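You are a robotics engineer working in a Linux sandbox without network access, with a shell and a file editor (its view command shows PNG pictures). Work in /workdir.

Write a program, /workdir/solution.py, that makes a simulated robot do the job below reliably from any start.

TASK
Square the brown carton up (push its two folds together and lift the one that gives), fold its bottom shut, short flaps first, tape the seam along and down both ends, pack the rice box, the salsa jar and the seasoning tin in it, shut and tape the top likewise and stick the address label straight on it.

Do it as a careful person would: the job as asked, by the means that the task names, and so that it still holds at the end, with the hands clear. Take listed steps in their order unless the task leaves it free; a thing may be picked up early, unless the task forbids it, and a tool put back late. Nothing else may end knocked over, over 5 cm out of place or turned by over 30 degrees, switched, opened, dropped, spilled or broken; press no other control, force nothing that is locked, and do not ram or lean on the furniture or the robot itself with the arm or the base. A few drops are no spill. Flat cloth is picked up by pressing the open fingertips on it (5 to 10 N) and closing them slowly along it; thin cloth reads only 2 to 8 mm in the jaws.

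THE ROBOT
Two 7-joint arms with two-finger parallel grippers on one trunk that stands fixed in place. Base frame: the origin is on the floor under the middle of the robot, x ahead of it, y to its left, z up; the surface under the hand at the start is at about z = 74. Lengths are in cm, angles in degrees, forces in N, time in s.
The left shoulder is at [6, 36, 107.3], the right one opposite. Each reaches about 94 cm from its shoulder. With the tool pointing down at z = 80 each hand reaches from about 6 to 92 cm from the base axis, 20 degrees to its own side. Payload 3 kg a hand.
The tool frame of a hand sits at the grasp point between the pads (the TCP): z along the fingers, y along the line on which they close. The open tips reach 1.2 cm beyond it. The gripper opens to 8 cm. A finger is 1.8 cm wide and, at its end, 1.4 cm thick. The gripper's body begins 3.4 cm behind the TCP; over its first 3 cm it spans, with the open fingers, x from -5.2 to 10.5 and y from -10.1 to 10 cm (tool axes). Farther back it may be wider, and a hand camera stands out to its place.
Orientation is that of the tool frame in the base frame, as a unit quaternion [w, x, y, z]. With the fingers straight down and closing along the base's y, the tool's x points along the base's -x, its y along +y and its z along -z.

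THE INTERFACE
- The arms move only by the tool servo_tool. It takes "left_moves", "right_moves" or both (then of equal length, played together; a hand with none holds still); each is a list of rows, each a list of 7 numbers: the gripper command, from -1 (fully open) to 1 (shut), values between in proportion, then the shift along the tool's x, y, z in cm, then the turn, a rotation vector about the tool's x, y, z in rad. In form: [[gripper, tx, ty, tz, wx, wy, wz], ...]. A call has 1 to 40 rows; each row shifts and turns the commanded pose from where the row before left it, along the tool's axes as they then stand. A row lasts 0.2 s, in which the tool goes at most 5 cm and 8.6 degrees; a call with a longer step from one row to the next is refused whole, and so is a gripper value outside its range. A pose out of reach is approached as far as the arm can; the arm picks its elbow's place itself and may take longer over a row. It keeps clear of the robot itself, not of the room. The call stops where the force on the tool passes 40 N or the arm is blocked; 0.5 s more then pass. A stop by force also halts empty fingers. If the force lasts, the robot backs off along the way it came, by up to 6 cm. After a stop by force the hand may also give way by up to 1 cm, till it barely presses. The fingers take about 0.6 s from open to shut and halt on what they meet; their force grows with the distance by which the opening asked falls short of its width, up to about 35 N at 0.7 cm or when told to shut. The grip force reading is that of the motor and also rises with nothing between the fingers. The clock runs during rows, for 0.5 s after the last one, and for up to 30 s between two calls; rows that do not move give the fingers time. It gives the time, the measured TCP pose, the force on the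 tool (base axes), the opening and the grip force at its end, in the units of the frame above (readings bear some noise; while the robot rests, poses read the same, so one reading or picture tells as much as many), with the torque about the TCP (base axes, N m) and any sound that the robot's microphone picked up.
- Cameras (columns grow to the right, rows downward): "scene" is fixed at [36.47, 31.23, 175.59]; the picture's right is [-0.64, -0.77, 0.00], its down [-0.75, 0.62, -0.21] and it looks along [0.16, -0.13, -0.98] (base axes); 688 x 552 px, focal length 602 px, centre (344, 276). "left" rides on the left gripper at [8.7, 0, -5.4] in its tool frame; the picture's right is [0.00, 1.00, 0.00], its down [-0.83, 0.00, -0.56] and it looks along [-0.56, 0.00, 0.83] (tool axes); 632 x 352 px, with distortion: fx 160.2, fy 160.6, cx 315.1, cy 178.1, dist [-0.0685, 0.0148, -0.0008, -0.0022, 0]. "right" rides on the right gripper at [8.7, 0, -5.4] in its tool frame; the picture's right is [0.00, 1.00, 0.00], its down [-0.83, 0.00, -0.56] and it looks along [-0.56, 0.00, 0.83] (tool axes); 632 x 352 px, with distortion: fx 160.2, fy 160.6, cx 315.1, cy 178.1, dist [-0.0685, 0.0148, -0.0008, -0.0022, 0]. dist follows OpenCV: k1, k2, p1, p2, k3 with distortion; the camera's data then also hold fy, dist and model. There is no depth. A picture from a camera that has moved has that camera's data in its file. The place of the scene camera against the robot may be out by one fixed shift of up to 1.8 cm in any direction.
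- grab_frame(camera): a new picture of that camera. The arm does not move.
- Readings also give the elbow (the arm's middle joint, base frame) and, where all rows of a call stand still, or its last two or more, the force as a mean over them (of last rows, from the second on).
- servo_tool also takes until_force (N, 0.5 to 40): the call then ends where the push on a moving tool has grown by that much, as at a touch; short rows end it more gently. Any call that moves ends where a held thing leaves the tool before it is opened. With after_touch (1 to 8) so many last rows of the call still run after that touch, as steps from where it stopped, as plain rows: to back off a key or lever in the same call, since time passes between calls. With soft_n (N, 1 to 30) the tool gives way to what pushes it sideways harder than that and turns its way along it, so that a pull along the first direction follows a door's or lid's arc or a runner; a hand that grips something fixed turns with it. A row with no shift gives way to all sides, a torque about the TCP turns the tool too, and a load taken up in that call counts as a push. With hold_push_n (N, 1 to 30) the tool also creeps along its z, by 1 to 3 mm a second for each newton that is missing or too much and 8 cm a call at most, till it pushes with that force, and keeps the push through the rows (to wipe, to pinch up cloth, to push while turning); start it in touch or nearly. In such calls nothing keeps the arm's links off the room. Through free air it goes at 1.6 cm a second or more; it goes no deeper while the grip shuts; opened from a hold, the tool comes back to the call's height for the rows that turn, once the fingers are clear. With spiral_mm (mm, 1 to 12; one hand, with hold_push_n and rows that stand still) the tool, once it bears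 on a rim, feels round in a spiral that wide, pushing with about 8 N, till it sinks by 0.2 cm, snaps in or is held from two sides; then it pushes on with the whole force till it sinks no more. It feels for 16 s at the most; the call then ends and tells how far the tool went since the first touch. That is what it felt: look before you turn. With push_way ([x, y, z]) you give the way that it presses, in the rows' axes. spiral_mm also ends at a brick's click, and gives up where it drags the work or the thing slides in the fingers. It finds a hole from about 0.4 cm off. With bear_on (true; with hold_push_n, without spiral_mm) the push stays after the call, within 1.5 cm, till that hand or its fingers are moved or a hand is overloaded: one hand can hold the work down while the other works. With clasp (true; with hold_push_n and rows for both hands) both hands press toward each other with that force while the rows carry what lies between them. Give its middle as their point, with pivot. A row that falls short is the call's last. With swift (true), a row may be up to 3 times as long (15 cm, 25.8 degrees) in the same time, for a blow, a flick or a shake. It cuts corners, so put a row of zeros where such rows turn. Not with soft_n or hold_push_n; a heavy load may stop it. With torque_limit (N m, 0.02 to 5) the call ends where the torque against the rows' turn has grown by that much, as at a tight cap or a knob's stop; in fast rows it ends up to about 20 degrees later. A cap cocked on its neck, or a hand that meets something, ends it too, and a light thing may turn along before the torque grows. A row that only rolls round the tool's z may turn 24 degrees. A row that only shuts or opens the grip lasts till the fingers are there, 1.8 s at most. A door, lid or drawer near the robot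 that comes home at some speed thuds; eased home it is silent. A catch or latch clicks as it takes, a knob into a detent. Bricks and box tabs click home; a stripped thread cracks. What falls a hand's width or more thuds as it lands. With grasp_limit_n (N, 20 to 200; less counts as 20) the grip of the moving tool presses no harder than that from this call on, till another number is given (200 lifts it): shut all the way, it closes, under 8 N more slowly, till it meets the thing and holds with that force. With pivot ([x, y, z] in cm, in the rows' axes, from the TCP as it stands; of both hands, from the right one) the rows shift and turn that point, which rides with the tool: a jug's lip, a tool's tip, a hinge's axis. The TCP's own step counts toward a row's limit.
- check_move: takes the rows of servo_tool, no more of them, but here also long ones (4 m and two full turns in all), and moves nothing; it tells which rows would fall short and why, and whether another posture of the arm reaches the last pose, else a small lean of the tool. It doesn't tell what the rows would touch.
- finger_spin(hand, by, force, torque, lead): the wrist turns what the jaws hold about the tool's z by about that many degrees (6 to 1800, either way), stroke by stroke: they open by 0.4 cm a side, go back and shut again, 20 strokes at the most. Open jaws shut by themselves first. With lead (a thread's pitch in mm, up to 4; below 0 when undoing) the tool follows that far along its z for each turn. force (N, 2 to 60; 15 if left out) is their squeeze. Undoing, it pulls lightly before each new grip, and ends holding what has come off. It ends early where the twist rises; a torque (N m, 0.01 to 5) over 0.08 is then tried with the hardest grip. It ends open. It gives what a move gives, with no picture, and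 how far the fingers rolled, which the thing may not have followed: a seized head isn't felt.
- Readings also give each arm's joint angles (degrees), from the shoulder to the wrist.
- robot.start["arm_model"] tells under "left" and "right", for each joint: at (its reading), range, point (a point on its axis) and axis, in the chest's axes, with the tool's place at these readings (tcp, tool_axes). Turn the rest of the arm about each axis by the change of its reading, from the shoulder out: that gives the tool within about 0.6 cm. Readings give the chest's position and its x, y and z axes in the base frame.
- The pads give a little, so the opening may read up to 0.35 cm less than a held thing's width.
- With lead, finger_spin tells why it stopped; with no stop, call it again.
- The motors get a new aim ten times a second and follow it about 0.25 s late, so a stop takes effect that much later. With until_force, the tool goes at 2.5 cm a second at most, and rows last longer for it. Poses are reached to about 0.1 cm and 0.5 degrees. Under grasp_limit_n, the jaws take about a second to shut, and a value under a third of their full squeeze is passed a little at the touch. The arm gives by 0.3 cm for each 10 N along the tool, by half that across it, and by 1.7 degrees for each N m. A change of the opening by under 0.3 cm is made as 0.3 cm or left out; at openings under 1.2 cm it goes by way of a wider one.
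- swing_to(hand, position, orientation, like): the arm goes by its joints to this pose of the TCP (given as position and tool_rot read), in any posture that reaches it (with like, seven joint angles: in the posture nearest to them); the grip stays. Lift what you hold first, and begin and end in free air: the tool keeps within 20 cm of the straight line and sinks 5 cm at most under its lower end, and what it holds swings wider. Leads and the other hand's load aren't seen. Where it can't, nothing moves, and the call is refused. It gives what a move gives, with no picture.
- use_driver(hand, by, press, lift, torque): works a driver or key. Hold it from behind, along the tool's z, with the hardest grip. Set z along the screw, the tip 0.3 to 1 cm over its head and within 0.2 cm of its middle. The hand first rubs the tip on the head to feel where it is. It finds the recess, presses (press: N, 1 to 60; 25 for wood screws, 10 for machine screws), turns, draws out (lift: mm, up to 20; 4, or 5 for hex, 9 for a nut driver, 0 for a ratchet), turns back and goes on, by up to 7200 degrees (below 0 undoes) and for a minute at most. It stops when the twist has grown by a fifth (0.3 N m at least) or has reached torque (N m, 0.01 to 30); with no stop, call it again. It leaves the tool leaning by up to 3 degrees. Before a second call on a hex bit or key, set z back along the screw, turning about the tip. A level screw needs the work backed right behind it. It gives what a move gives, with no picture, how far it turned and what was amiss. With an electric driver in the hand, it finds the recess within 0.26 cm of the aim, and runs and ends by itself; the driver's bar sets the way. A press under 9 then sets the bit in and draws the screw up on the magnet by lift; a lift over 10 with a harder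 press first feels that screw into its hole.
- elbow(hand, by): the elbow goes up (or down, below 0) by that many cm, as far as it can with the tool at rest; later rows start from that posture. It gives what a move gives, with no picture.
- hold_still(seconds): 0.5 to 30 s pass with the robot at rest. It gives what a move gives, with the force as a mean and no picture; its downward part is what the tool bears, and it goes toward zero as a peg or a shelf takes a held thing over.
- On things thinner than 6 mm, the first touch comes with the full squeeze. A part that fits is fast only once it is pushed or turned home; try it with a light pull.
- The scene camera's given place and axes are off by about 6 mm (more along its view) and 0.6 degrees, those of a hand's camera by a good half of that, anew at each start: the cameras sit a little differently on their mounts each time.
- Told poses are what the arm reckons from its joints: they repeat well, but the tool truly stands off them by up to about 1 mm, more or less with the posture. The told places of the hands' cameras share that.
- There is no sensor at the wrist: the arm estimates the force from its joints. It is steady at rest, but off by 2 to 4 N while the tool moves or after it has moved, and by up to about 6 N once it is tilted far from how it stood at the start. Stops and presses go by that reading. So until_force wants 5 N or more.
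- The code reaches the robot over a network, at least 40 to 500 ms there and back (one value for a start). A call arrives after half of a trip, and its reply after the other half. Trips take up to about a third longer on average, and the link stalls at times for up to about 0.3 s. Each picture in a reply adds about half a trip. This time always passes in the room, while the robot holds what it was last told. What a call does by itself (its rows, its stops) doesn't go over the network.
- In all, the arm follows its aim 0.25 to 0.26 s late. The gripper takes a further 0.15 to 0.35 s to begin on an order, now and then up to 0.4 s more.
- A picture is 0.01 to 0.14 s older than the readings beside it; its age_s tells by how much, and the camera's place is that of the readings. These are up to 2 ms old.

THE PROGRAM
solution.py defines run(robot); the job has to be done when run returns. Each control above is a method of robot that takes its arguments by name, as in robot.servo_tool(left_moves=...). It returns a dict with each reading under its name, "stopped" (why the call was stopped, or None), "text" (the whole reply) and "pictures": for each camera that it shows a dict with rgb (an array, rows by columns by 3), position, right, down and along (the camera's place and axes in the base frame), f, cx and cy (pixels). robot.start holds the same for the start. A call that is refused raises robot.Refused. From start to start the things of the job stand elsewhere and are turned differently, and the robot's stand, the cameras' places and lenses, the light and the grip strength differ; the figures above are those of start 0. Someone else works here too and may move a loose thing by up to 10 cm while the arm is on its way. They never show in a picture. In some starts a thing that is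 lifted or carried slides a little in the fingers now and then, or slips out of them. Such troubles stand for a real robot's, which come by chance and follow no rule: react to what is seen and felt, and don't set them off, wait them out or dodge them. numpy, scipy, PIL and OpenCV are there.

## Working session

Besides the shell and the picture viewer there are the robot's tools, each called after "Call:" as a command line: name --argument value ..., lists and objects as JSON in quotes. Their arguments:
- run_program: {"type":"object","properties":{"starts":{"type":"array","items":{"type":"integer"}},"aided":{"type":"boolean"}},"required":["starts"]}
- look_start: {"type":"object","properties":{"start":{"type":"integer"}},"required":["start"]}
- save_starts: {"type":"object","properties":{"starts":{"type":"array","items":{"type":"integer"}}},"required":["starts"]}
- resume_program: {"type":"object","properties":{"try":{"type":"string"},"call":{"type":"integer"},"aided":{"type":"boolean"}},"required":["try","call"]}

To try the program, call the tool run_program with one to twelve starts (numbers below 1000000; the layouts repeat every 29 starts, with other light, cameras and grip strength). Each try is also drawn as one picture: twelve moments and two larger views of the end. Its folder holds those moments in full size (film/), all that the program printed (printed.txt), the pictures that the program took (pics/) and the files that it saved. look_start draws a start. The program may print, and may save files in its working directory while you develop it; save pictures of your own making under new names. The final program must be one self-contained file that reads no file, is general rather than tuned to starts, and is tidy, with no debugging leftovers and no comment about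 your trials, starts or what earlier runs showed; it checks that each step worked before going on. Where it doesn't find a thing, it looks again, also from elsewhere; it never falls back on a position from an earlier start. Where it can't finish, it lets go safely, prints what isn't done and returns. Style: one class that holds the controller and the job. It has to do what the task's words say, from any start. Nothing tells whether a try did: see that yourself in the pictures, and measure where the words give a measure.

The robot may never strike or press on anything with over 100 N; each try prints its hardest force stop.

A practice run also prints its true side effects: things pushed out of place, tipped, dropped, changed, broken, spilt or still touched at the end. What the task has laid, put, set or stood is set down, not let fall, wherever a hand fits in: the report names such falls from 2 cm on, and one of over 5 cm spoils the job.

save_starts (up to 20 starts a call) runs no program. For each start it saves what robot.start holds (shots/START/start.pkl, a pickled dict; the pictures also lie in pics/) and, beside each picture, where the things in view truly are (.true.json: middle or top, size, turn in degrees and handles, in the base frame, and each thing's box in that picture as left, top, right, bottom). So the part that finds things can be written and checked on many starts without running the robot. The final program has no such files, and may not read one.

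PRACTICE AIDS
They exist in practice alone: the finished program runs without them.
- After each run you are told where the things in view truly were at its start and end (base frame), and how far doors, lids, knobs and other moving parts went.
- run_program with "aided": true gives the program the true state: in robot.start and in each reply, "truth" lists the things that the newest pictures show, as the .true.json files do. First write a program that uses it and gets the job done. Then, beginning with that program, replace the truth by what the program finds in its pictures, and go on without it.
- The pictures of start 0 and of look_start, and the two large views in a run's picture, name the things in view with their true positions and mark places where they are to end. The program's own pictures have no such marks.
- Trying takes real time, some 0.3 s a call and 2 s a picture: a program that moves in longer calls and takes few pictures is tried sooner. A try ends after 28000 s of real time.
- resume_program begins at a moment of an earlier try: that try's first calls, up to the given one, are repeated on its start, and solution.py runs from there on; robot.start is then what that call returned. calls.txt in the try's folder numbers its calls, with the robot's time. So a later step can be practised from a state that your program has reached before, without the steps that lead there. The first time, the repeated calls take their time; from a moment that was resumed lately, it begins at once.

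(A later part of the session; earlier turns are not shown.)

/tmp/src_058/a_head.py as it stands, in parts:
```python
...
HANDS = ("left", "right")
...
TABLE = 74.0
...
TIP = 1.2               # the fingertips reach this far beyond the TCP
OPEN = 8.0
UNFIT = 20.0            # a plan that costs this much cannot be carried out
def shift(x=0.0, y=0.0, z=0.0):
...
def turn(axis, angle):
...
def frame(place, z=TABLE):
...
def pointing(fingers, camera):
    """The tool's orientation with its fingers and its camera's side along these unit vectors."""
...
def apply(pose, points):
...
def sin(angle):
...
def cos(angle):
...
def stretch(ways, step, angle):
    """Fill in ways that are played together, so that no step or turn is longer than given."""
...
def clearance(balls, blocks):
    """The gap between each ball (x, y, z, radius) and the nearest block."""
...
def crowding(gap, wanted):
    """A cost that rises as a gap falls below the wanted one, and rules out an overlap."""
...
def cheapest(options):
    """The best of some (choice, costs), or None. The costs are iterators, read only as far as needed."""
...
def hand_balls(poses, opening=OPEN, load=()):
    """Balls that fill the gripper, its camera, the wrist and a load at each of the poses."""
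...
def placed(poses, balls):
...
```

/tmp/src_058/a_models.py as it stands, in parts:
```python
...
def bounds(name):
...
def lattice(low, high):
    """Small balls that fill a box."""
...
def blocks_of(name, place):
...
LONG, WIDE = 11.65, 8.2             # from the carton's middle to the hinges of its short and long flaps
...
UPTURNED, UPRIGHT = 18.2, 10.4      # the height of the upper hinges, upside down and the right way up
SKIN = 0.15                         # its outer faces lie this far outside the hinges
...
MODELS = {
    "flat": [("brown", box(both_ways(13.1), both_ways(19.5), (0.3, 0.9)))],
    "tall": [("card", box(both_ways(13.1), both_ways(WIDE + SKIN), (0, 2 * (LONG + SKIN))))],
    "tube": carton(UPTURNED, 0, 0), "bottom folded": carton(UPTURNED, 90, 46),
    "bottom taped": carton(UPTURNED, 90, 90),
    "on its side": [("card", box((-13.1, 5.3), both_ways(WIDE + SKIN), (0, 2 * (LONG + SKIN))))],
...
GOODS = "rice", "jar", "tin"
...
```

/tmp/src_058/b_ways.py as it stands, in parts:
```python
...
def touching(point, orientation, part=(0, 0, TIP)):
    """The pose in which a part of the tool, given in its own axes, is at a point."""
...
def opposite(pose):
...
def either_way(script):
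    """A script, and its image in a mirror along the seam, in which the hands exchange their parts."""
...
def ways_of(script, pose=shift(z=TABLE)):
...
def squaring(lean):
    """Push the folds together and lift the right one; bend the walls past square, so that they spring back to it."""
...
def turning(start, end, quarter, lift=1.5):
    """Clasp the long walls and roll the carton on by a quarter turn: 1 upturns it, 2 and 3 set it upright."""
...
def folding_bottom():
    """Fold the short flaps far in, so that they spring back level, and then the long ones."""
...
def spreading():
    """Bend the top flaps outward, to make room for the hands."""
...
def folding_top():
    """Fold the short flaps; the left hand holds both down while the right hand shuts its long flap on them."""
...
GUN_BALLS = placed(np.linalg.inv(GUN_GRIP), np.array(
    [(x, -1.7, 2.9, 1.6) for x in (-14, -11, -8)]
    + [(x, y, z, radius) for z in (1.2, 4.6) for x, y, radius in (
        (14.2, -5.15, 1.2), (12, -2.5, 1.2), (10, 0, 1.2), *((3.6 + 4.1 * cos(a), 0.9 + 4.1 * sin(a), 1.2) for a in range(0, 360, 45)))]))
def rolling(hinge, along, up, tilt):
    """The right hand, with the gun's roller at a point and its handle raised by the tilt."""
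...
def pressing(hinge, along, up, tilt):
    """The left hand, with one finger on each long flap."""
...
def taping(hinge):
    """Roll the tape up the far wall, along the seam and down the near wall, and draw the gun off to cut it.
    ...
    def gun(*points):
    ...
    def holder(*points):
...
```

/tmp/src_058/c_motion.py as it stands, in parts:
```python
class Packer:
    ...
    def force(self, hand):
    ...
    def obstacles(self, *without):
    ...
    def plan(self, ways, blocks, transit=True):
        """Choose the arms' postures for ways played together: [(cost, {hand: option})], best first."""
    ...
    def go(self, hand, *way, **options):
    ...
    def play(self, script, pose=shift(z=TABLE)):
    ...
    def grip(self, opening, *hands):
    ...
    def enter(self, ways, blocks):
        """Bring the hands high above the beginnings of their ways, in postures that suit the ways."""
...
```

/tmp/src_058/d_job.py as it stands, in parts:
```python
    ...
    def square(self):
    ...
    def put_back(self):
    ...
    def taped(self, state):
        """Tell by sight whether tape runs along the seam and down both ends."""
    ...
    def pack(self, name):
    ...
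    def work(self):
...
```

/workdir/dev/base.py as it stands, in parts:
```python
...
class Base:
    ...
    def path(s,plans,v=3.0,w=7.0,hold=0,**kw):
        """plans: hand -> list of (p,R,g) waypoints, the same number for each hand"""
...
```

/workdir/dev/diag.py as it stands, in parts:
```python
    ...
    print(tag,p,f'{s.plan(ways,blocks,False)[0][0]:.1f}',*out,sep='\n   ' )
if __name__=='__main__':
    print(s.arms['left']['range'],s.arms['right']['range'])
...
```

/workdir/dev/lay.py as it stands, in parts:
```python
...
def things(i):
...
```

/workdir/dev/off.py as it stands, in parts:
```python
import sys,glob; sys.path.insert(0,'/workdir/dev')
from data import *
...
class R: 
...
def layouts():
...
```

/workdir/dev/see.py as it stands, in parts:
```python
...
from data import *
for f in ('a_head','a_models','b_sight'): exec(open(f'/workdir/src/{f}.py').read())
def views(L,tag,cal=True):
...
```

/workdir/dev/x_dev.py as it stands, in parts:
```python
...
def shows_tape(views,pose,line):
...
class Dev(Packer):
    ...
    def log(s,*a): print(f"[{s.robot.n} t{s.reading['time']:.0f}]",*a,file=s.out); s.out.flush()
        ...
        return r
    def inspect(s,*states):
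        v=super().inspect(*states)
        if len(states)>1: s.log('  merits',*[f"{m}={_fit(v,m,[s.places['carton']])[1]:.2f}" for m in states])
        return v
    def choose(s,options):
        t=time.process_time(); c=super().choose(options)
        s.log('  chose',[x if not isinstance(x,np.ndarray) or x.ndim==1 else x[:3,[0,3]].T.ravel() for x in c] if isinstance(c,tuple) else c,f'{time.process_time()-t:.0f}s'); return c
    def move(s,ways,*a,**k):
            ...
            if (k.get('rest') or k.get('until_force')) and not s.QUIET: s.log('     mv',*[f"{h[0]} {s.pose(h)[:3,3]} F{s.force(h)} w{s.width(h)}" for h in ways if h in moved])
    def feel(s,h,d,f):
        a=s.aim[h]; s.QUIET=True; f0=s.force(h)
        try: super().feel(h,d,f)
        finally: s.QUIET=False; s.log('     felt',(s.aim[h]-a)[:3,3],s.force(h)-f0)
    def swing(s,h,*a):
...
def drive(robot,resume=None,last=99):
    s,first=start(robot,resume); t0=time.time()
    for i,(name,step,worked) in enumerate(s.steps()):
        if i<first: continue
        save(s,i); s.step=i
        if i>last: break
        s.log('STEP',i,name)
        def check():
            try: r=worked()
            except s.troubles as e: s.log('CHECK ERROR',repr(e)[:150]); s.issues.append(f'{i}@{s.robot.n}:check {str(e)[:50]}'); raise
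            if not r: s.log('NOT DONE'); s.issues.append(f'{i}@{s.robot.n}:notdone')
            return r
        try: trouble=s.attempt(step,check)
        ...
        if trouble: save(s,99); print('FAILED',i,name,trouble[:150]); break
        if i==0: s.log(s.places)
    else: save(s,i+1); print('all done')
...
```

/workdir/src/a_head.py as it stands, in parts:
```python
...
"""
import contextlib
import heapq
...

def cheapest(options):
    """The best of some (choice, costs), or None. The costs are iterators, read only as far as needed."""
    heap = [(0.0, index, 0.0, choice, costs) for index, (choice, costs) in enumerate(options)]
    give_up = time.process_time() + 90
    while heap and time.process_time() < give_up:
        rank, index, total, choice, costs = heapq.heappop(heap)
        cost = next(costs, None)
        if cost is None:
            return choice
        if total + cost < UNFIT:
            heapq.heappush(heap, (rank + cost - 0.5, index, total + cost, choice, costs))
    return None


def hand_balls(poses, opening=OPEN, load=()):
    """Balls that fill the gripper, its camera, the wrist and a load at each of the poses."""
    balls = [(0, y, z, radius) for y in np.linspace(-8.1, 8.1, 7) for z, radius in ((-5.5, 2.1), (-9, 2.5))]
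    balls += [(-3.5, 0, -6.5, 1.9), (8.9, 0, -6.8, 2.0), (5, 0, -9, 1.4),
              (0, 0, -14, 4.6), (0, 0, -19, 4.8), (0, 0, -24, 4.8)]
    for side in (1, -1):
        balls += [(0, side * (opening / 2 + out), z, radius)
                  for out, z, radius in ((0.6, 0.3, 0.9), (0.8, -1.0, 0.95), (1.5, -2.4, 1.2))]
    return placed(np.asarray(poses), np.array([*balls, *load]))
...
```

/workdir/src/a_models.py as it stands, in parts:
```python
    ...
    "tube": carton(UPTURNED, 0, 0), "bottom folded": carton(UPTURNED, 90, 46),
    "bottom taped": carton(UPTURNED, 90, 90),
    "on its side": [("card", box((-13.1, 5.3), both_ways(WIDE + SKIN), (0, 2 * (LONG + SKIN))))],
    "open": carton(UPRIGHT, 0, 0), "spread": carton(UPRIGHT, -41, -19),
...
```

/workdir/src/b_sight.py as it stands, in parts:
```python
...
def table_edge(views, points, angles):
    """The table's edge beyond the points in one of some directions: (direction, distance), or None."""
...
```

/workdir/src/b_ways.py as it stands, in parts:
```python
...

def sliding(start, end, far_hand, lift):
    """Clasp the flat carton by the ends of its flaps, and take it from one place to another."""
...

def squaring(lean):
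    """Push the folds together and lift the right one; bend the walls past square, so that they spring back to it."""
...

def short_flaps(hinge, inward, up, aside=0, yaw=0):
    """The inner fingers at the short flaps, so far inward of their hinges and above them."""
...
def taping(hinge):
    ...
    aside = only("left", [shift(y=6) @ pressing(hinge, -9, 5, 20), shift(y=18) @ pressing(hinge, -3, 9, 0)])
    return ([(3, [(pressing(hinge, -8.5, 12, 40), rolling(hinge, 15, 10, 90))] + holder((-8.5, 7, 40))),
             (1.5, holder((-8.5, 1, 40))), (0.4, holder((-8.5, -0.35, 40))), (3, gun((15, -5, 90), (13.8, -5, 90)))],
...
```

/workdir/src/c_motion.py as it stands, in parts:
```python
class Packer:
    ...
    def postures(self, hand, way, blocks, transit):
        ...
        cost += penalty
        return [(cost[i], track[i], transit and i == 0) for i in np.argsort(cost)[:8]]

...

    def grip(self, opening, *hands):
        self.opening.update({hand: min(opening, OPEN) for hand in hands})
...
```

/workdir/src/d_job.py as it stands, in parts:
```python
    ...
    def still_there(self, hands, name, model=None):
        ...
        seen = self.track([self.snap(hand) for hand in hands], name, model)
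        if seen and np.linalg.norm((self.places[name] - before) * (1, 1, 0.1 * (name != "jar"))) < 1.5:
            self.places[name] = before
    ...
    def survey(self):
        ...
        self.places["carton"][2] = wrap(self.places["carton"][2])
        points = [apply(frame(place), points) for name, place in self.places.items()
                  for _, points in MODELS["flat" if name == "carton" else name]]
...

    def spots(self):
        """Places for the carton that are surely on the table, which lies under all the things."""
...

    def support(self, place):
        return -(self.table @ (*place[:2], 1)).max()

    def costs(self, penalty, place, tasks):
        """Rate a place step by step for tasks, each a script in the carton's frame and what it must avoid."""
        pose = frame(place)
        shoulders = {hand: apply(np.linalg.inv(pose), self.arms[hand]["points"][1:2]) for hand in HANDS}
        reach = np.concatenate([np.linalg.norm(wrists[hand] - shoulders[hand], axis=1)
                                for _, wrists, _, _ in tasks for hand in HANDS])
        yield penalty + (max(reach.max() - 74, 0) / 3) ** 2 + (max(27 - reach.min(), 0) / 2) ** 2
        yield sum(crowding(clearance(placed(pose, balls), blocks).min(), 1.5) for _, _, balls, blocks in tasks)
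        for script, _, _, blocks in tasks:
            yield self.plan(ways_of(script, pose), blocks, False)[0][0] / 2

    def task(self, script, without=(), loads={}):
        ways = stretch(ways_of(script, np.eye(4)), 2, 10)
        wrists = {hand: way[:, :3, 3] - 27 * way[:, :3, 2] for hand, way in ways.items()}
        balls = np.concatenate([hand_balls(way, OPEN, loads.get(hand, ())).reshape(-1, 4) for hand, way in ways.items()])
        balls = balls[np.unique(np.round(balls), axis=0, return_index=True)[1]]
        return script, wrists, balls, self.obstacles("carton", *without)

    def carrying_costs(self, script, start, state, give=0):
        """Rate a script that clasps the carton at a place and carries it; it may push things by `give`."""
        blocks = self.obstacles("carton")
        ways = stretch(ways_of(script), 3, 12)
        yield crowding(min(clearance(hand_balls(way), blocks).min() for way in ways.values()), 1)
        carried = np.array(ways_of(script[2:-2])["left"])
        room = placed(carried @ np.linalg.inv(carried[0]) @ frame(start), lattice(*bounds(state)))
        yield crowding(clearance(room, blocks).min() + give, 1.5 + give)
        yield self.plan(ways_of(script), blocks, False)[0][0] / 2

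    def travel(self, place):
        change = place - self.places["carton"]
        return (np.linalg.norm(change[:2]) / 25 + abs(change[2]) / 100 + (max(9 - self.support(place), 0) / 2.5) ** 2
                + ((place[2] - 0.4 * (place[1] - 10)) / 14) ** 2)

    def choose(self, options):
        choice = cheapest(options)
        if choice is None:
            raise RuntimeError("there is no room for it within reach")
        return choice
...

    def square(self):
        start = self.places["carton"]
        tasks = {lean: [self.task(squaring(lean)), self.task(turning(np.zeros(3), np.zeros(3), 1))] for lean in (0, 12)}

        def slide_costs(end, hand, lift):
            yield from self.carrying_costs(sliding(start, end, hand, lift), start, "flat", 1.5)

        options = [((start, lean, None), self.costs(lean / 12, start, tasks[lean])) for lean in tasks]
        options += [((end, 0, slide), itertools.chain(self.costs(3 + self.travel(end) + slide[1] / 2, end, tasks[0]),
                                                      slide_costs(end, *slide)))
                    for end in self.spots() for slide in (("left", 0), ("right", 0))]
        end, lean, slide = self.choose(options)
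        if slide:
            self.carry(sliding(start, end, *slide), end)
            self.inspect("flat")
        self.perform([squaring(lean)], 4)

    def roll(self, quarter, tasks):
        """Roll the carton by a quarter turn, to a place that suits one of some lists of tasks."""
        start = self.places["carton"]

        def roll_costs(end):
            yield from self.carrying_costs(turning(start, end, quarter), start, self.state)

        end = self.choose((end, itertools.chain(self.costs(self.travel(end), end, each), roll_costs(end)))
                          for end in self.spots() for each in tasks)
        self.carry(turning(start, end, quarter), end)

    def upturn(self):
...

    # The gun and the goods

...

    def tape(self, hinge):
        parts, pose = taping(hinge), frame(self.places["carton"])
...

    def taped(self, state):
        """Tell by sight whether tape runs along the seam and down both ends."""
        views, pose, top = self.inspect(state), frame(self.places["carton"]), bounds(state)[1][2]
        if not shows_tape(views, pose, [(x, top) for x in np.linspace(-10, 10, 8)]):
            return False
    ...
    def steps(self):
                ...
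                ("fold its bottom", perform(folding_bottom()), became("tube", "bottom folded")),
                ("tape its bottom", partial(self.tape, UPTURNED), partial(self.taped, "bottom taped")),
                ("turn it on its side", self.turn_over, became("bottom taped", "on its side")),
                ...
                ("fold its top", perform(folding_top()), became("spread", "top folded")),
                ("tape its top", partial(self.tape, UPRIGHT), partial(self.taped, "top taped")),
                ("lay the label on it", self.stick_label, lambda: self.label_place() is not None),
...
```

View /tmp/m.png

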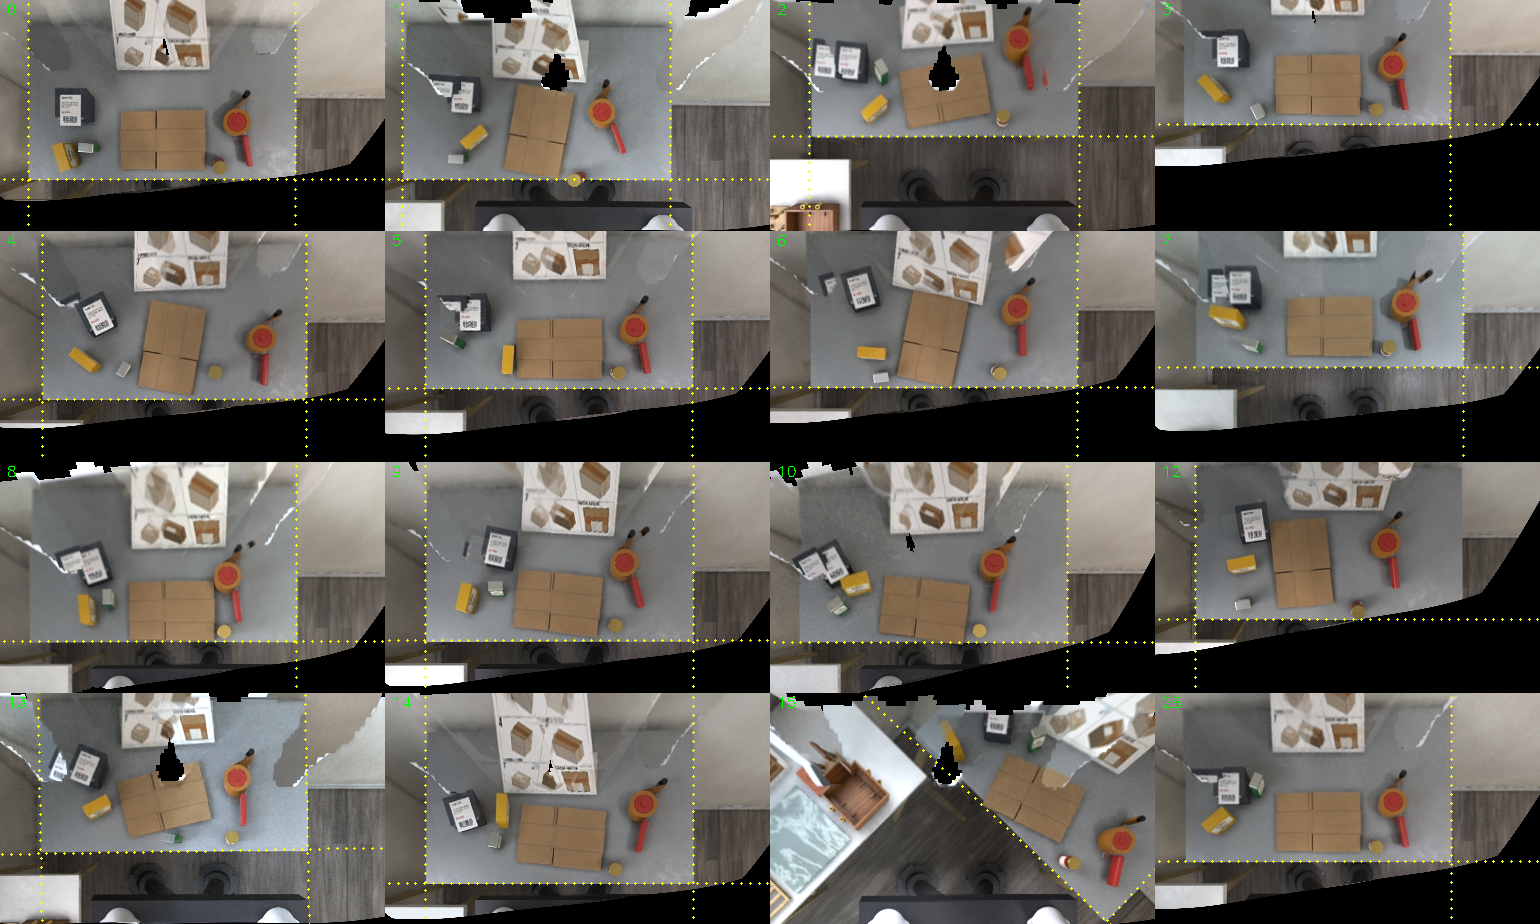

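```bash
cd /workdir; cat > /tmp/ed.py <<'E'
import re
def sub(f,a,b,n=1):
    s=open(f'/workdir/src/{f}.py').read(); assert s.count(a)>=1,(f,a[:60]); assert n==0 or s.count(a)==n,(f,a[:60],s.count(a)); open(f'/workdir/src/{f}.py','w').write(s.replace(a,b))
def between(f,a,b,new):
    s=open(f'/workdir/src/{f}.py').read(); i=s.index(a); j=s.index(b,i+len(a)) if b else len(s); open(f'/workdir/src/{f}.py','w').write(s[:i]+new+s[j:])
E
cp /tmp/ed.py dev/ed.py; cat > /tmp/e1.py <<'E'
from ed import *
between('d_job','        points = [apply(frame(place), points) for name','    def inspect','''        self.table = table_of(views, {"flat" if name == "carton" else name: place for name, place in self.places.items()})

''')
open('/workdir/src/b_sight.py','a').write('''

def table_of(views, places):
    """The table as half planes (a, b, c) with ax + by + c < 0; where no edge is seen, the things bound it."""
    points = np.concatenate([apply(frame(place), points) for name, place in places.items() if name != "leaflet"
                             for _, points in MODELS[name]])
    near = table_edge(views, points, np.degrees(np.arctan2(*-places["flat"][1::-1])) + np.arange(-50, 50))
    if near is None:
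        return ConvexHull(points[:, :2]).equations
    edges = [table_edge(views, points, [angle]) or (angle, apply(turn(Z, -angle), points)[:, 0].max())
             for angle in near[0] + np.arange(0, 360, 90)]
    return np.array([(cos(angle), sin(angle), -distance) for angle, distance in edges])
''')
between('d_job','    def spots(self):','    def choose(self, options):','''    def support(self, place):
        return -(self.table @ (*place[:2], 1)).max()

    def spots(self):
        """Places for the carton on the table, each with a first cost."""
        start = self.places["carton"]
        for x, y in itertools.product(range(40, 73, 2), range(-40, 31, 2)):
            support = self.support((x, y))
            for yaw in range(-48, 37, 6) if support > 7 else ():
                yield np.array([x, y, yaw], float), (
                    np.hypot(x - start[0], y - start[1]) / 25 + abs(yaw - start[2]) / 100
                    + (max(12 - support, 0) / 3) ** 2 + ((yaw - 0.4 * (y - 10)) / 14) ** 2)

    def in_the_way(self, pose, task):
        return {name for name in GOODS if name in self.places and name not in task.without
                and clearance(placed(pose, task.balls), blocks_of(name, self.places[name])).min() < 0.6}

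    def costs(self, penalty, place, tasks, carrying):
        """Rate a place step by step, for tasks in the carton's frame and for carrying it there."""
        pose = frame(place)
        reach = np.concatenate([np.linalg.norm(apply(pose, task.wrists[hand]) - self.arms[hand]["points"][1], axis=1)
                                for task in tasks for hand in HANDS])
        yield penalty + (max(reach.max() - 70, 0) / 3) ** 2 + (max(27 - reach.min(), 0) / 2) ** 2
        aside, cost = set(), 0
        for index, (at, task) in enumerate(stages(place, tasks, carrying), 1):
            blocking = self.in_the_way(at, task) - aside
            aside |= blocking
            blocks = self.obstacles("carton", *task.without, *aside)
            cost += 3 * len(blocking) + crowding(clearance(placed(at, task.balls), blocks).min(), 1.5)
            if index >= len(tasks) or cost >= UNFIT:
                yield cost
                cost = 0
        for at, task in reversed(list(stages(place, tasks, carrying))):
            yield self.plan(ways_of(task.script, at), self.obstacles("carton", *task.without, *aside), False)[0][0] / 2

    def settle(self, options):
        """Choose among (penalty, place, tasks, carrying), and take the goods that are in the way aside."""
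        _, place, tasks, carrying = self.choose((option, self.costs(*option)) for option in options)
        chosen = list(stages(place, tasks, carrying))
        for name in sorted(set().union(*(self.in_the_way(*stage) for stage in chosen))):
            self.set_aside(name, place, np.concatenate([placed(at, task.balls) for at, task in chosen]))
        if carrying:
            self.carry(carrying().script, place)
        return tasks

''')
between('d_job','    def square(self):','    # The gun and the goods','''    def square(self):
        start, zero = self.places["carton"], np.zeros(3)
        tasks = {lean: [task_of(squaring(lean)), task_of(turning(zero, zero, 1))] for lean in (0, 12)}
        options = [(lean / 12, start, tasks[lean], None) for lean in tasks]
        options += [(4 + cost, end, tasks[12], partial(carrying_task, sliding, "flat", start, end, hand, delay))
                    for end, cost in self.spots() for hand in HANDS for delay in (0, 0.5)]
        script = self.settle(options)[0].script
        self.inspect("flat")
        self.perform([script], 4)

    def roll(self, quarter, choices):
        """Roll the carton by a quarter turn, to a place that suits one of some lists of tasks."""
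        self.settle((cost, end, tasks, partial(carrying_task, turning, self.state, self.places["carton"], end, quarter))
                    for end, cost in self.spots() for tasks in choices)

    def upturn(self):
        tape = task_of(sum(taping(UPTURNED), []), ["gun"], GUN_BALLS)
        onward = task_of(turning(np.zeros(3), np.zeros(3), 2))
        self.roll(1, [[onward, task_of(script), tape] for script in either_way(folding_bottom())])

    def turn_over(self):
        tape = task_of(sum(taping(UPRIGHT), []), ["gun", *GOODS], GUN_BALLS)
        last = task_of(turning(np.zeros(3), np.zeros(3), 3))
        self.roll(2 if self.state == "bottom taped" else 3,
                  [[last, task_of(spread), task_of(fold, GOODS), tape]
                   for fold, spread in zip(either_way(folding_top()), either_way(spreading()))])

''')
sub('d_job','''    def tape(self, hinge):''','''    def set_aside(self, name, work, swept):
        """Move one of the goods to a free place on the table, well away from the work."""
        here, blocks, swept = self.places[name], self.obstacles(name), swept[swept[:, 2] < TABLE + 15]
        size = np.linalg.norm(bounds(name)[1][:2])

        def spot_costs(place):
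            reach = min(np.linalg.norm(place[:2] - self.arms[hand]["points"][1, :2]) for hand in HANDS)
            yield (np.linalg.norm(place - here) / 30 + (max(42 - np.linalg.norm((place - work)[:2]), 0) / 6) ** 2
                   + (max(reach - 64, 32 - reach, 0) / 4) ** 2 + crowding(self.support(place) - size - 1, 4))
            room = np.array([(*place[:2], TABLE + 3, size + 2), (*place[:2], TABLE + 20, 11)])
            yield crowding(clearance(room, blocks).min(), 6)
            yield crowding((np.linalg.norm(swept[:, :2] - place[:2], axis=1) - swept[:, 3]).min() - size, 6)

        spots = [np.array([x, y, here[2]]) for x in range(24, 91, 2) for y in range(-80, 81, 2)]
        place = self.choose((spot, spot_costs(spot)) for spot in spots)
        _, grasp, _ = self.pick(name, HANDS, lambda grasp, _: [shift(z=20) @ frame(place) @ grasp, frame(place) @ grasp])
        self.set_down(frame(place) @ grasp, 2.4)
        self.places[name] = place

    def tape(self, hinge):''')
between('b_ways','def sliding(','def squaring','''def sliding(start, end, far_hand, delay):
    """Clasp the flat carton by the ends of its flaps and slide it, turning it after a share of the way."""
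    def ends(share, gap, height):
        shares = np.clip(np.array([share, share, share - delay]) / (1 - delay), 0, 1)
        pair = [frame(start + shares * (end - start), height)
                @ touching((side * (13.1 + gap), 0, 0.15), pointing(-Z, -X), (side * 0.9, 0, TIP)) for side in (1, -1)]
        return pair if far_hand == "left" else pair[::-1]

    return [(3, [ends(0, 1, 12), ends(0, 1, 2)]), (1, [ends(0, 1, 0)]), (0.4, [ends(0, -0.55, 0)]),
            (1.5, [ends(share, -0.55, 0) for share in np.linspace(0, 1, 21)]),
            (0.6, [ends(1, 1, 0)]), (3, [ends(1, 1, 12)])]


''')
sub('b_ways','''def sliding(''','''Task = collections.namedtuple("Task", "script wrists balls without")


def task_of(script, without=(), load=()):
    """A script with its wrists' places, the room that it takes, and the things that are then out of its way."""
    ways = stretch(ways_of(script, np.eye(4)), 2, 10)
    wrists = {hand: way[:, :3, 3] - 27 * way[:, :3, 2] for hand, way in ways.items()}
    balls = np.r_[hand_balls(ways["left"]).reshape(-1, 4), hand_balls(ways["right"], OPEN, load).reshape(-1, 4)]
    return Task(script, wrists, balls[np.unique(np.round(balls), axis=0, return_index=True)[1]], without)


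def carrying_task(kind, state, start, *how):
    """The task of carrying the carton by a script of some kind; lying flat, it may nudge things."""
    task = task_of(kind(start, *how))
    carried = np.array(ways_of(task.script[2:-2], np.eye(4))["left"])
    body = lattice(*bounds(state)) - (0, 0, 0, 1.5 * (state == "flat"))
    room = placed(carried @ np.linalg.inv(carried[0]) @ frame(start, 0), body)
    return task._replace(balls=np.r_[task.balls, room.reshape(-1, 4)])


def stages(place, tasks, carrying):
    """Each task with the pose of its frame."""
    yield from ((frame(place), task) for task in tasks)
    if carrying:
        yield shift(z=TABLE), carrying()


def sliding(''')
sub('a_head','import contextlib','import collections\nimport contextlib')
sub('d_job','(1, 1, 0.1 * (name != "jar"))','(1, 1, 0.05 * (name != "jar"))')
E
dev/py /tmp/e1.py
cat > dev/t_plan.py <<'E'
import sys,time; sys.path.insert(0,'/workdir/dev')
from off import *
from multiprocessing import Pool
LAY=layouts()
EDGE={0:28.5,1:28.5,2:48,3:53.2,4:33.5,5:38.5,6:38.7,7:48,8:28.5,9:28.7,10:28.2,12:38.4,13:38.3,14:23.3,28:33.5,11:33.5,16:28.5,17:28.5,18:43.5,19:38.5,20:38.5,21:33.5,22:38.5,23:43.5,24:28.5,25:38.5,26:38.5,27:48}
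class Done(Exception): pass
def txt(x):
    return str(x.round(0).astype(int)) if isinstance(x,np.ndarray) and x.ndim==1 else '' if isinstance(x,(np.ndarray,list)) or x is None else f'{x:.1f}' if isinstance(x,float) else str(x.args[4:]) if isinstance(x,partial) else str(x)
class P(Packer):
    def __init__(s,i):
        super().__init__(R(i)); s.log=[]; s.places={('carton' if k=='flat' else k):v.copy() for k,v in LAY[i].items()}
        s.table=np.array([(-1,0,EDGE[i]),(0,1,-70),(0,-1,-44),(1,0,-EDGE[i]-50)]) if i!=15 else np.array([(cos(a),sin(a),-d) for a,d in((137,-47.6),(227,41.9),(47,75),(-43,98))])
    def carry(s,script,end): s.places['carton']=np.array(end)
    def inspect(s,*a): pass
    def perform(s,*a): pass
    def set_down(s,*a): pass
    def pick(s,n,*a):
        try: super().pick(n,*a)
        except Done: s.log[-1]=n+' '+s.log[-1]; del s.places[n]; return s.last
    def park(s,*a): raise Done
    def choose(s,o):
        t=time.time()
        try: c=s.last=super().choose(o)
        except RuntimeError: s.log.append(f'NONE {time.time()-t:.0f}s'); raise
        x=' '.join(txt(x) for x in c[1:]) if isinstance(c,tuple) else '->'+txt(c)
        if isinstance(c,tuple) and len(c)==4: x+=' ('+' '.join(f'{v:.0f}' for v in s.costs(*c))+')'
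        elif isinstance(c,tuple): x=c[0][0]
        s.log.append(x+(f' {time.time()-t:.0f}s' if time.time()-t>3 else '')); return c
def job(i):
    s=P(i)
    for st,f in(('flat',s.square),('tall',s.upturn),('bottom taped',s.turn_over),('on its side',s.turn_over)):
        s.state=st
        try: f()
        except RuntimeError: break
    else:
      s.state='spread'
      for n in GOODS:
        try: s.pack(n)
        except (Done,RuntimeError): del s.places[n]
    return i,LAY[i]['flat'].round(0).astype(int),re.sub(' +',' ',' | '.join(s.log))
if __name__=='__main__':
    for r in Pool(2).imap(job,[int(a) for a in sys.argv[1:]] or range(29)): print(*r,flush=True)
E
(time T=560 dev/py dev/t_plan.py 0 1 3 4 5 8 ) 2>&1 | cut -c1-360
```

```text
0 [46 16  0] [46 16 0] (1 0 0 0) 4s | [46 18 6] (1,) (0 0 0 0 1 0 0) | [48 16 6] (2,) (0 0 0 0 1 0 0 1) 3s | [48 16 6] (3,) (0 0 0 1 1 0 0 1) 3s | rice l | jar r | tin l
1 [50 20 80] [50 22 6] ('left', 0.5) (5 3 0 1 0 0) 65s | ->[ 60 -26 131] | NONE 1s
3 [72 16  0] [72 16 0] (7 0 0 1) 13s | [62 6 0] (1,) (8 0 0 0 1 1 1) 8s | [ 62 0 -12] (2,) (6 0 3 1 1 0 0 0) 15s | ->[ 72 -36 -90] | jar r | [ 62 0 -12] (3,) (5 0 0 0 1 0 0 0) 4s | rice l | jar r | tin l
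4 [57 12 80] [46 2 0] ('left', 0) (5 3 0 1 0 0) 92s | ->[ 42 58 -104] | jar l | [52 12 0] (1,) (1 0 0 0 1 0 0) 3s | [50 18 6] (2,) (1 0 0 0 1 0 0 1) 5s | [50 14 6] (3,) (0 0 0 1 1 0 0 1) 4s | rice l | jar l | tin l
5 [56 11  0] [56 11 0] (1 3 0 0) 3s | ->[ 48 48 177] | rice l | [50 14 0] (1,) (0 0 0 0 1 0 0) | [50 14 0] (2,) (0 0 0 0 2 0 0 0) 3s | [50 14 0] (3,) (0 0 0 0 2 0 0 0) 3s | rice l | jar r | tin l
8 [42 12  0] [42 14 12] ('left', 0) (5 1 0 0 0 1) 24s | [50 14 0] (1,) (0 0 0 0 1 0 0) | [50 14 6] (2,) (0 0 0 0 1 0 0 1) 4s | [50 14 6] (3,) (0 0 0 1 1 0 0 1) 7s | rice l | jar r | tin l

real	2m40.246s
user	4m32.119s
sys	0m1.027s
```

```bash
cd /workdir; cat > /tmp/e2.py <<'E'
from ed import *
between('a_head','def cheapest(','def hand_balls','''def cheapest(options):
    """The best of some (choice, costs), or None.

    The costs are iterators, read only as far as needed. The longer the search lasts, the more it
    favours the options that it knows most about.
    """
    heaps = collections.defaultdict(list)
    heaps[0] = sorted((next(costs), index, choice, costs) for index, (choice, costs) in enumerate(options))
    begun = time.process_time()
    while any(heaps.values()) and time.process_time() < begun + 150:
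        haste = 0.4 + (time.process_time() - begun) / 12
        depth = min((depth for depth in heaps if heaps[depth]), key=lambda depth: heaps[depth][0][0] - haste * depth)
        total, index, choice, costs = heapq.heappop(heaps[depth])
        if total < UNFIT:
            cost = next(costs, None)
            if cost is None:
                return choice
            heapq.heappush(heaps[depth + 1], (total + cost, index, choice, costs))
    return None


''')
sub('d_job','''            reach = min(np.linalg.norm(place[:2] - self.arms[hand]["points"][1, :2]) for hand in HANDS)
''','''            reach = np.linalg.norm(place[:2] - shoulder)
''')
sub('d_job','''        size = np.linalg.norm(bounds(name)[1][:2])
''','''        size = np.linalg.norm(bounds(name)[1][:2])
        shoulder = min((self.arms[hand]["points"][1, :2] for hand in HANDS), key=lambda point: np.linalg.norm(point - here[:2]))
''')
sub('b_ways','def short_flaps(','''def shoving(start, end, hinge):
    """Clasp the long walls of the standing carton from above its sides, and slide it."""
    def walls(share, gap, height=0):
        return [frame(start + share * (end - start), height) @ pose for pose in opposite(
            touching((0, WIDE + SKIN + gap, hinge - 3.5), turn(X, -45) @ pointing(-Z, Y), (-0.9, 0, TIP)))]

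    return [(3, [walls(0, 5, 14), walls(0, 4)]), (1, [walls(0, 1.8)]), (0.3, [walls(0, -0.5)]),
            (1, [walls(share, -0.5) for share in np.linspace(0, 1, 7)]), (1, [walls(1, 3.5)]), (3, [walls(1, 5, 14)])]


def short_flaps(''')
between('b_ways','    return ([(3, [(pressing(hinge, -8.5, 12, 40)','FLOOR =','''    return ([(3, [(pressing(hinge, -7.5, 12, 40), rolling(hinge, 15, 10, 90))] + holder((-7.5, 7, 40))),
             (1.5, holder((-7.5, 1, 40))), (0.4, holder((-7.5, -0.35, 40))), (3, gun((15, -4, 90), (13.8, -4, 90)))],
            [(1, gun((12.4, -4, 90), (12.3, -3.5, 90), (12.3, -0.6, 90))),
             (0.5, gun((12.9, 0.6, 90), (12.6, 1.6, 90), (11.6, 2, 90), (10.3, 2, 90)))],
            [(1, gun((10.3, 1, 90), (-2, 1, 90))), (3, holder((-7.5, 3, 40)) + aside),
             (1, gun((-3.5, 1, 75), (-5, 0.95, 60), (-6, 0.8, 45), (-7, 0.7, 32))),
             (3, [(shift(y=12) @ pressing(hinge, 7, 10, 0), None)] + holder((7, 10, 0), (7, 1.5, 0))),
             (0.3, holder((7, -0.45, 0))), (1, gun((-11.3, 0.7, 32))),
             (0.5, gun((-12.6, 1.1, 32), (-13.8, 0.5, 32), (-13.8, -1.3, 32)))],
            [(1, gun((-12.4, -1.3, 32), (-12.4, -4.6, 32))), (1, gun((-15, -4.6, 33), (-19, -5.5, 46), (-23.5, -6, 60))),
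             (3, [(shift(y=10) @ pressing(hinge, 7, 14, 0), rolling(hinge, -23.5, 4, 60))])])


''')
between('d_job','    def tape(self, hinge):','    def taped(','''    def tape(self, hinge):
        parts, start = taping(hinge), self.places["carton"]
        tasks = [task_of(sum(parts, []), ["gun"], GUN_BALLS)]
        self.settle([(0, start, tasks, None)] + [
            (6 + cost, end, tasks, partial(carrying_task, shoving, self.state, start, end, hinge)) for end, cost in self.spots()])
        if self.places["carton"] is not start:
            self.inspect(self.state)
        pose = frame(self.places["carton"])
        self.pick("gun", ["right"], None)
        self.opening["left"] = OPEN
        self.enter(ways_of(sum(parts, []), pose), self.obstacles("carton"))
        self.play(parts[0], pose)
        presses = self.start_tape, partial(self.feel, "right", force=6), partial(self.feel, "right", force=5)
        for part, direction, press in zip(parts[1:], (-pose[:3, 0], -Z, pose[:3, 0]), presses):
            press(direction)
            pose = shift(*direction * ((self.aim["right"] - pose @ part[0][1][0][1])[:3, 3] @ direction)) @ pose
            self.play(part, pose)
        self.put_back()

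    def start_tape(self, direction):
        """Press the roller on a wall, a little higher each time, until the tape is heard to unroll."""
        clear, heard, width = self.aim["right"], len(self.sounds), self.width("right")

        def unrolled():
            return any("rip" in sound for sound in self.sounds[heard:])

        for height in (0, 0.7, 1.4):
            self.go("right", shift(z=height) @ clear, step=0.5, rest=1)
            self.feel("right", direction, 8, lambda: unrolled() or self.width("right") > width + 0.2)
            if unrolled():
                return
        self.go("right", clear, step=0.5)
        raise RuntimeError("the tape does not catch")

''')
between('c_motion','    def feel(','    def grip(','''    def feel(self, hand, direction, force, enough=bool):
        """Go on in small steps until the hand pushes with a force, or until it is enough otherwise."""
        free = self.force(hand)
        for _ in range(16):
            self.go(hand, shift(*0.2 * direction) @ self.aim[hand], rest=1)
            if (free - self.force(hand)) @ direction > force or enough():
                return
        raise RuntimeError(f"the {hand} hand feels nothing")

''')
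sub('d_job','''        views, pose, top = self.inspect(state), frame(self.places["carton"]), bounds(state)[1][2]
        if not shows_tape(''','''        views, pose, top = self.inspect(state, before), frame(self.places["carton"]), bounds(state)[1][2]
        if self.state != state or not shows_tape(''')
sub('d_job','def taped(self, state):','def taped(self, before, state):')
sub('d_job','partial(self.taped, "bottom taped")','partial(self.taped, "bottom folded", "bottom taped")')
sub('d_job','partial(self.taped, "top taped")','partial(self.taped, "top folded", "top taped")')
sub('c_motion','np.argsort(cost)[:8]','np.argsort(cost)[:14]')
s=open('/workdir/dev/x_dev.py').read()
s=s.replace('''    def feel(s,h,d,f):
        a=s.aim[h]; s.QUIET=True; f0=s.force(h)
        try: super().feel(h,d,f)
        finally: s.QUIET=False; s.log('     felt',(s.aim[h]-a)[:3,3],s.force(h)-f0)''','''    def feel(s,h,d,force,enough=bool):
        a=s.aim[h]; s.QUIET=True; f0=s.force(h); H=[]
        def e(): H.append(round(float((f0-s.force(h))@d),1)); return enough()
        try: super().feel(h,d,force,e)
        finally: s.QUIET=False; s.log('     felt',round((s.aim[h]-a)[:3,3]@d,1),H[-6:],round(float((f0-s.force(h))@d),1),'w',s.width(h))''')
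s=s.replace('''s.log('  chose',[x if not isinstance(x,np.ndarray) or x.ndim==1 else x[:3,[0,3]].T.ravel() for x in c] if isinstance(c,tuple) else c,''','''s.log('  chose',[x.args[4:] if isinstance(x,partial) else x if not isinstance(x,np.ndarray) or x.ndim==1 else x[:3,[0,3]].T.ravel() for x in c if not isinstance(x,list)] if isinstance(c,tuple) else c,''')
s=s.replace("if i==0: s.log(s.places)","if i==0: s.log(s.places,s.table.round(2).tolist())")
open('/workdir/dev/x_dev.py','w').write(s)
E
dev/py /tmp/e2.py; (time T=570 dev/py dev/t_plan.py 1 4 6 12 15 18 13 26 14 20 23 24 ) 2>&1 | cut -c1-360
```

```text
1 [50 20 80] [44 18 6] ('left', 0) (5 0 3 1 0 0) 15s | ->[ 50 62 -140] | jar l | [46 18 6] (1,) (0 0 0 0 1 0 0) 3s | [48 18 6] (2,) (0 0 0 0 1 0 0 1) 4s | [48 18 6] (3,) (0 0 0 1 1 0 0 1) 4s | rice l | jar l | tin l
4 [57 12 80] [60 8 6] ('left', 0.5) (5 0 3 2 0 0) 20s | ->[ 42 -36 -104] | jar r | [54 10 0] (1,) (0 0 0 0 0 0 0) 4s | [50 18 6] (2,) (1 0 0 0 2 0 0 1) 5s | [50 14 6] (3,) (0 0 0 1 1 0 0 1) 5s | rice l | jar r | tin l
6 [61 16 79] [56 14 12] ('left', 0.5) (5 1 0 1 0 0) 12s | [54 12 0] (1,) (0 0 0 0 0 0 0) 3s | [50 10 -6] (2,) (1 1 0 0 3 0 0 0) 9s | [50 16 6] (3,) (1 0 1 1 1 0 0 1) 7s | rice l | jar r | tin l
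12 [64 24 96] NONE 154s
15 [ 62 -29 -26] [ 58 -24 -6] ('right', 0) (5 0 0 2 0 0) 5s | NONE 0s
18 [64 18 77] [60 10 6] ('left', 0) (5 0 3 2 0 0) 21s | ->[ 52 -36 13] | jar r | [56 12 -6] (1,) (1 0 0 0 0 0 0) 3s | [56 12 -6] (2,) (0 0 0 0 1 0 1 0) 4s | [56 12 -6] (3,) (0 0 0 0 1 0 1 0) 4s | rice l | jar r | tin l
13 [61 16 13] [61 16 13] (3 1 0 0) 4s | [52 14 0] (1,) (1 0 3 0 1 0 0) 8s | ->[ 58 60 -101] | NONE 0s
26 [61 17 -6] [61 17 -6] (1 6 0 0) 17s | [52 14 0] (1,) (0 0 4 0 1 0 0) 8s | [56 8 0] (2,) (0 0 0 0 1 0 0 1) 5s | [56 8 0] (3,) (0 0 0 1 1 0 0 1) 5s | rice l | jar r | tin l
14 [45 10 -6] [45 10 -6] (1 0 0 0) 3s | [50 10 -6] (1,) (1 0 0 0 2 0 0) 8s | [46 16 6] (2,) (1 1 3 0 1 0 0 1) 8s | ->[34 58 -1] | rice l | [46 18 12] (3,) (1 0 0 1 1 0 0 1) 5s | rice l | jar r | tin l
20 [ 60  14 -20] NONE 154s
23 [60 12 -3] [60 10 0] ('left', 0) (4 3 0 12 0 0) 70s | ->[ 52 -32 -101] | jar r | [56 12 -6] (1,) (1 0 0 0 0 0 0) | [56 12 -6] (2,) (0 0 0 0 1 0 1 1) 4s | [56 12 -6] (3,) (0 0 0 1 1 0 1 1) 4s | rice l | jar r | tin l
24 [43 15 -6] [44 12 -6] ('left', 0) (4 3 1 0 0 0) 24s | ->[ 38 -30 -84] | jar r | [48 16 0] (1,) (0 0 0 0 1 0 0) 4s | [46 16 6] (2,) (1 1 0 0 1 0 0 1) 5s | [46 18 12] (3,) (1 0 1 1 1 0 0 1) 6s | rice l | jar r | tin l

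real	5m27.721s
user	10m27.439s
sys	0m3.173s
```

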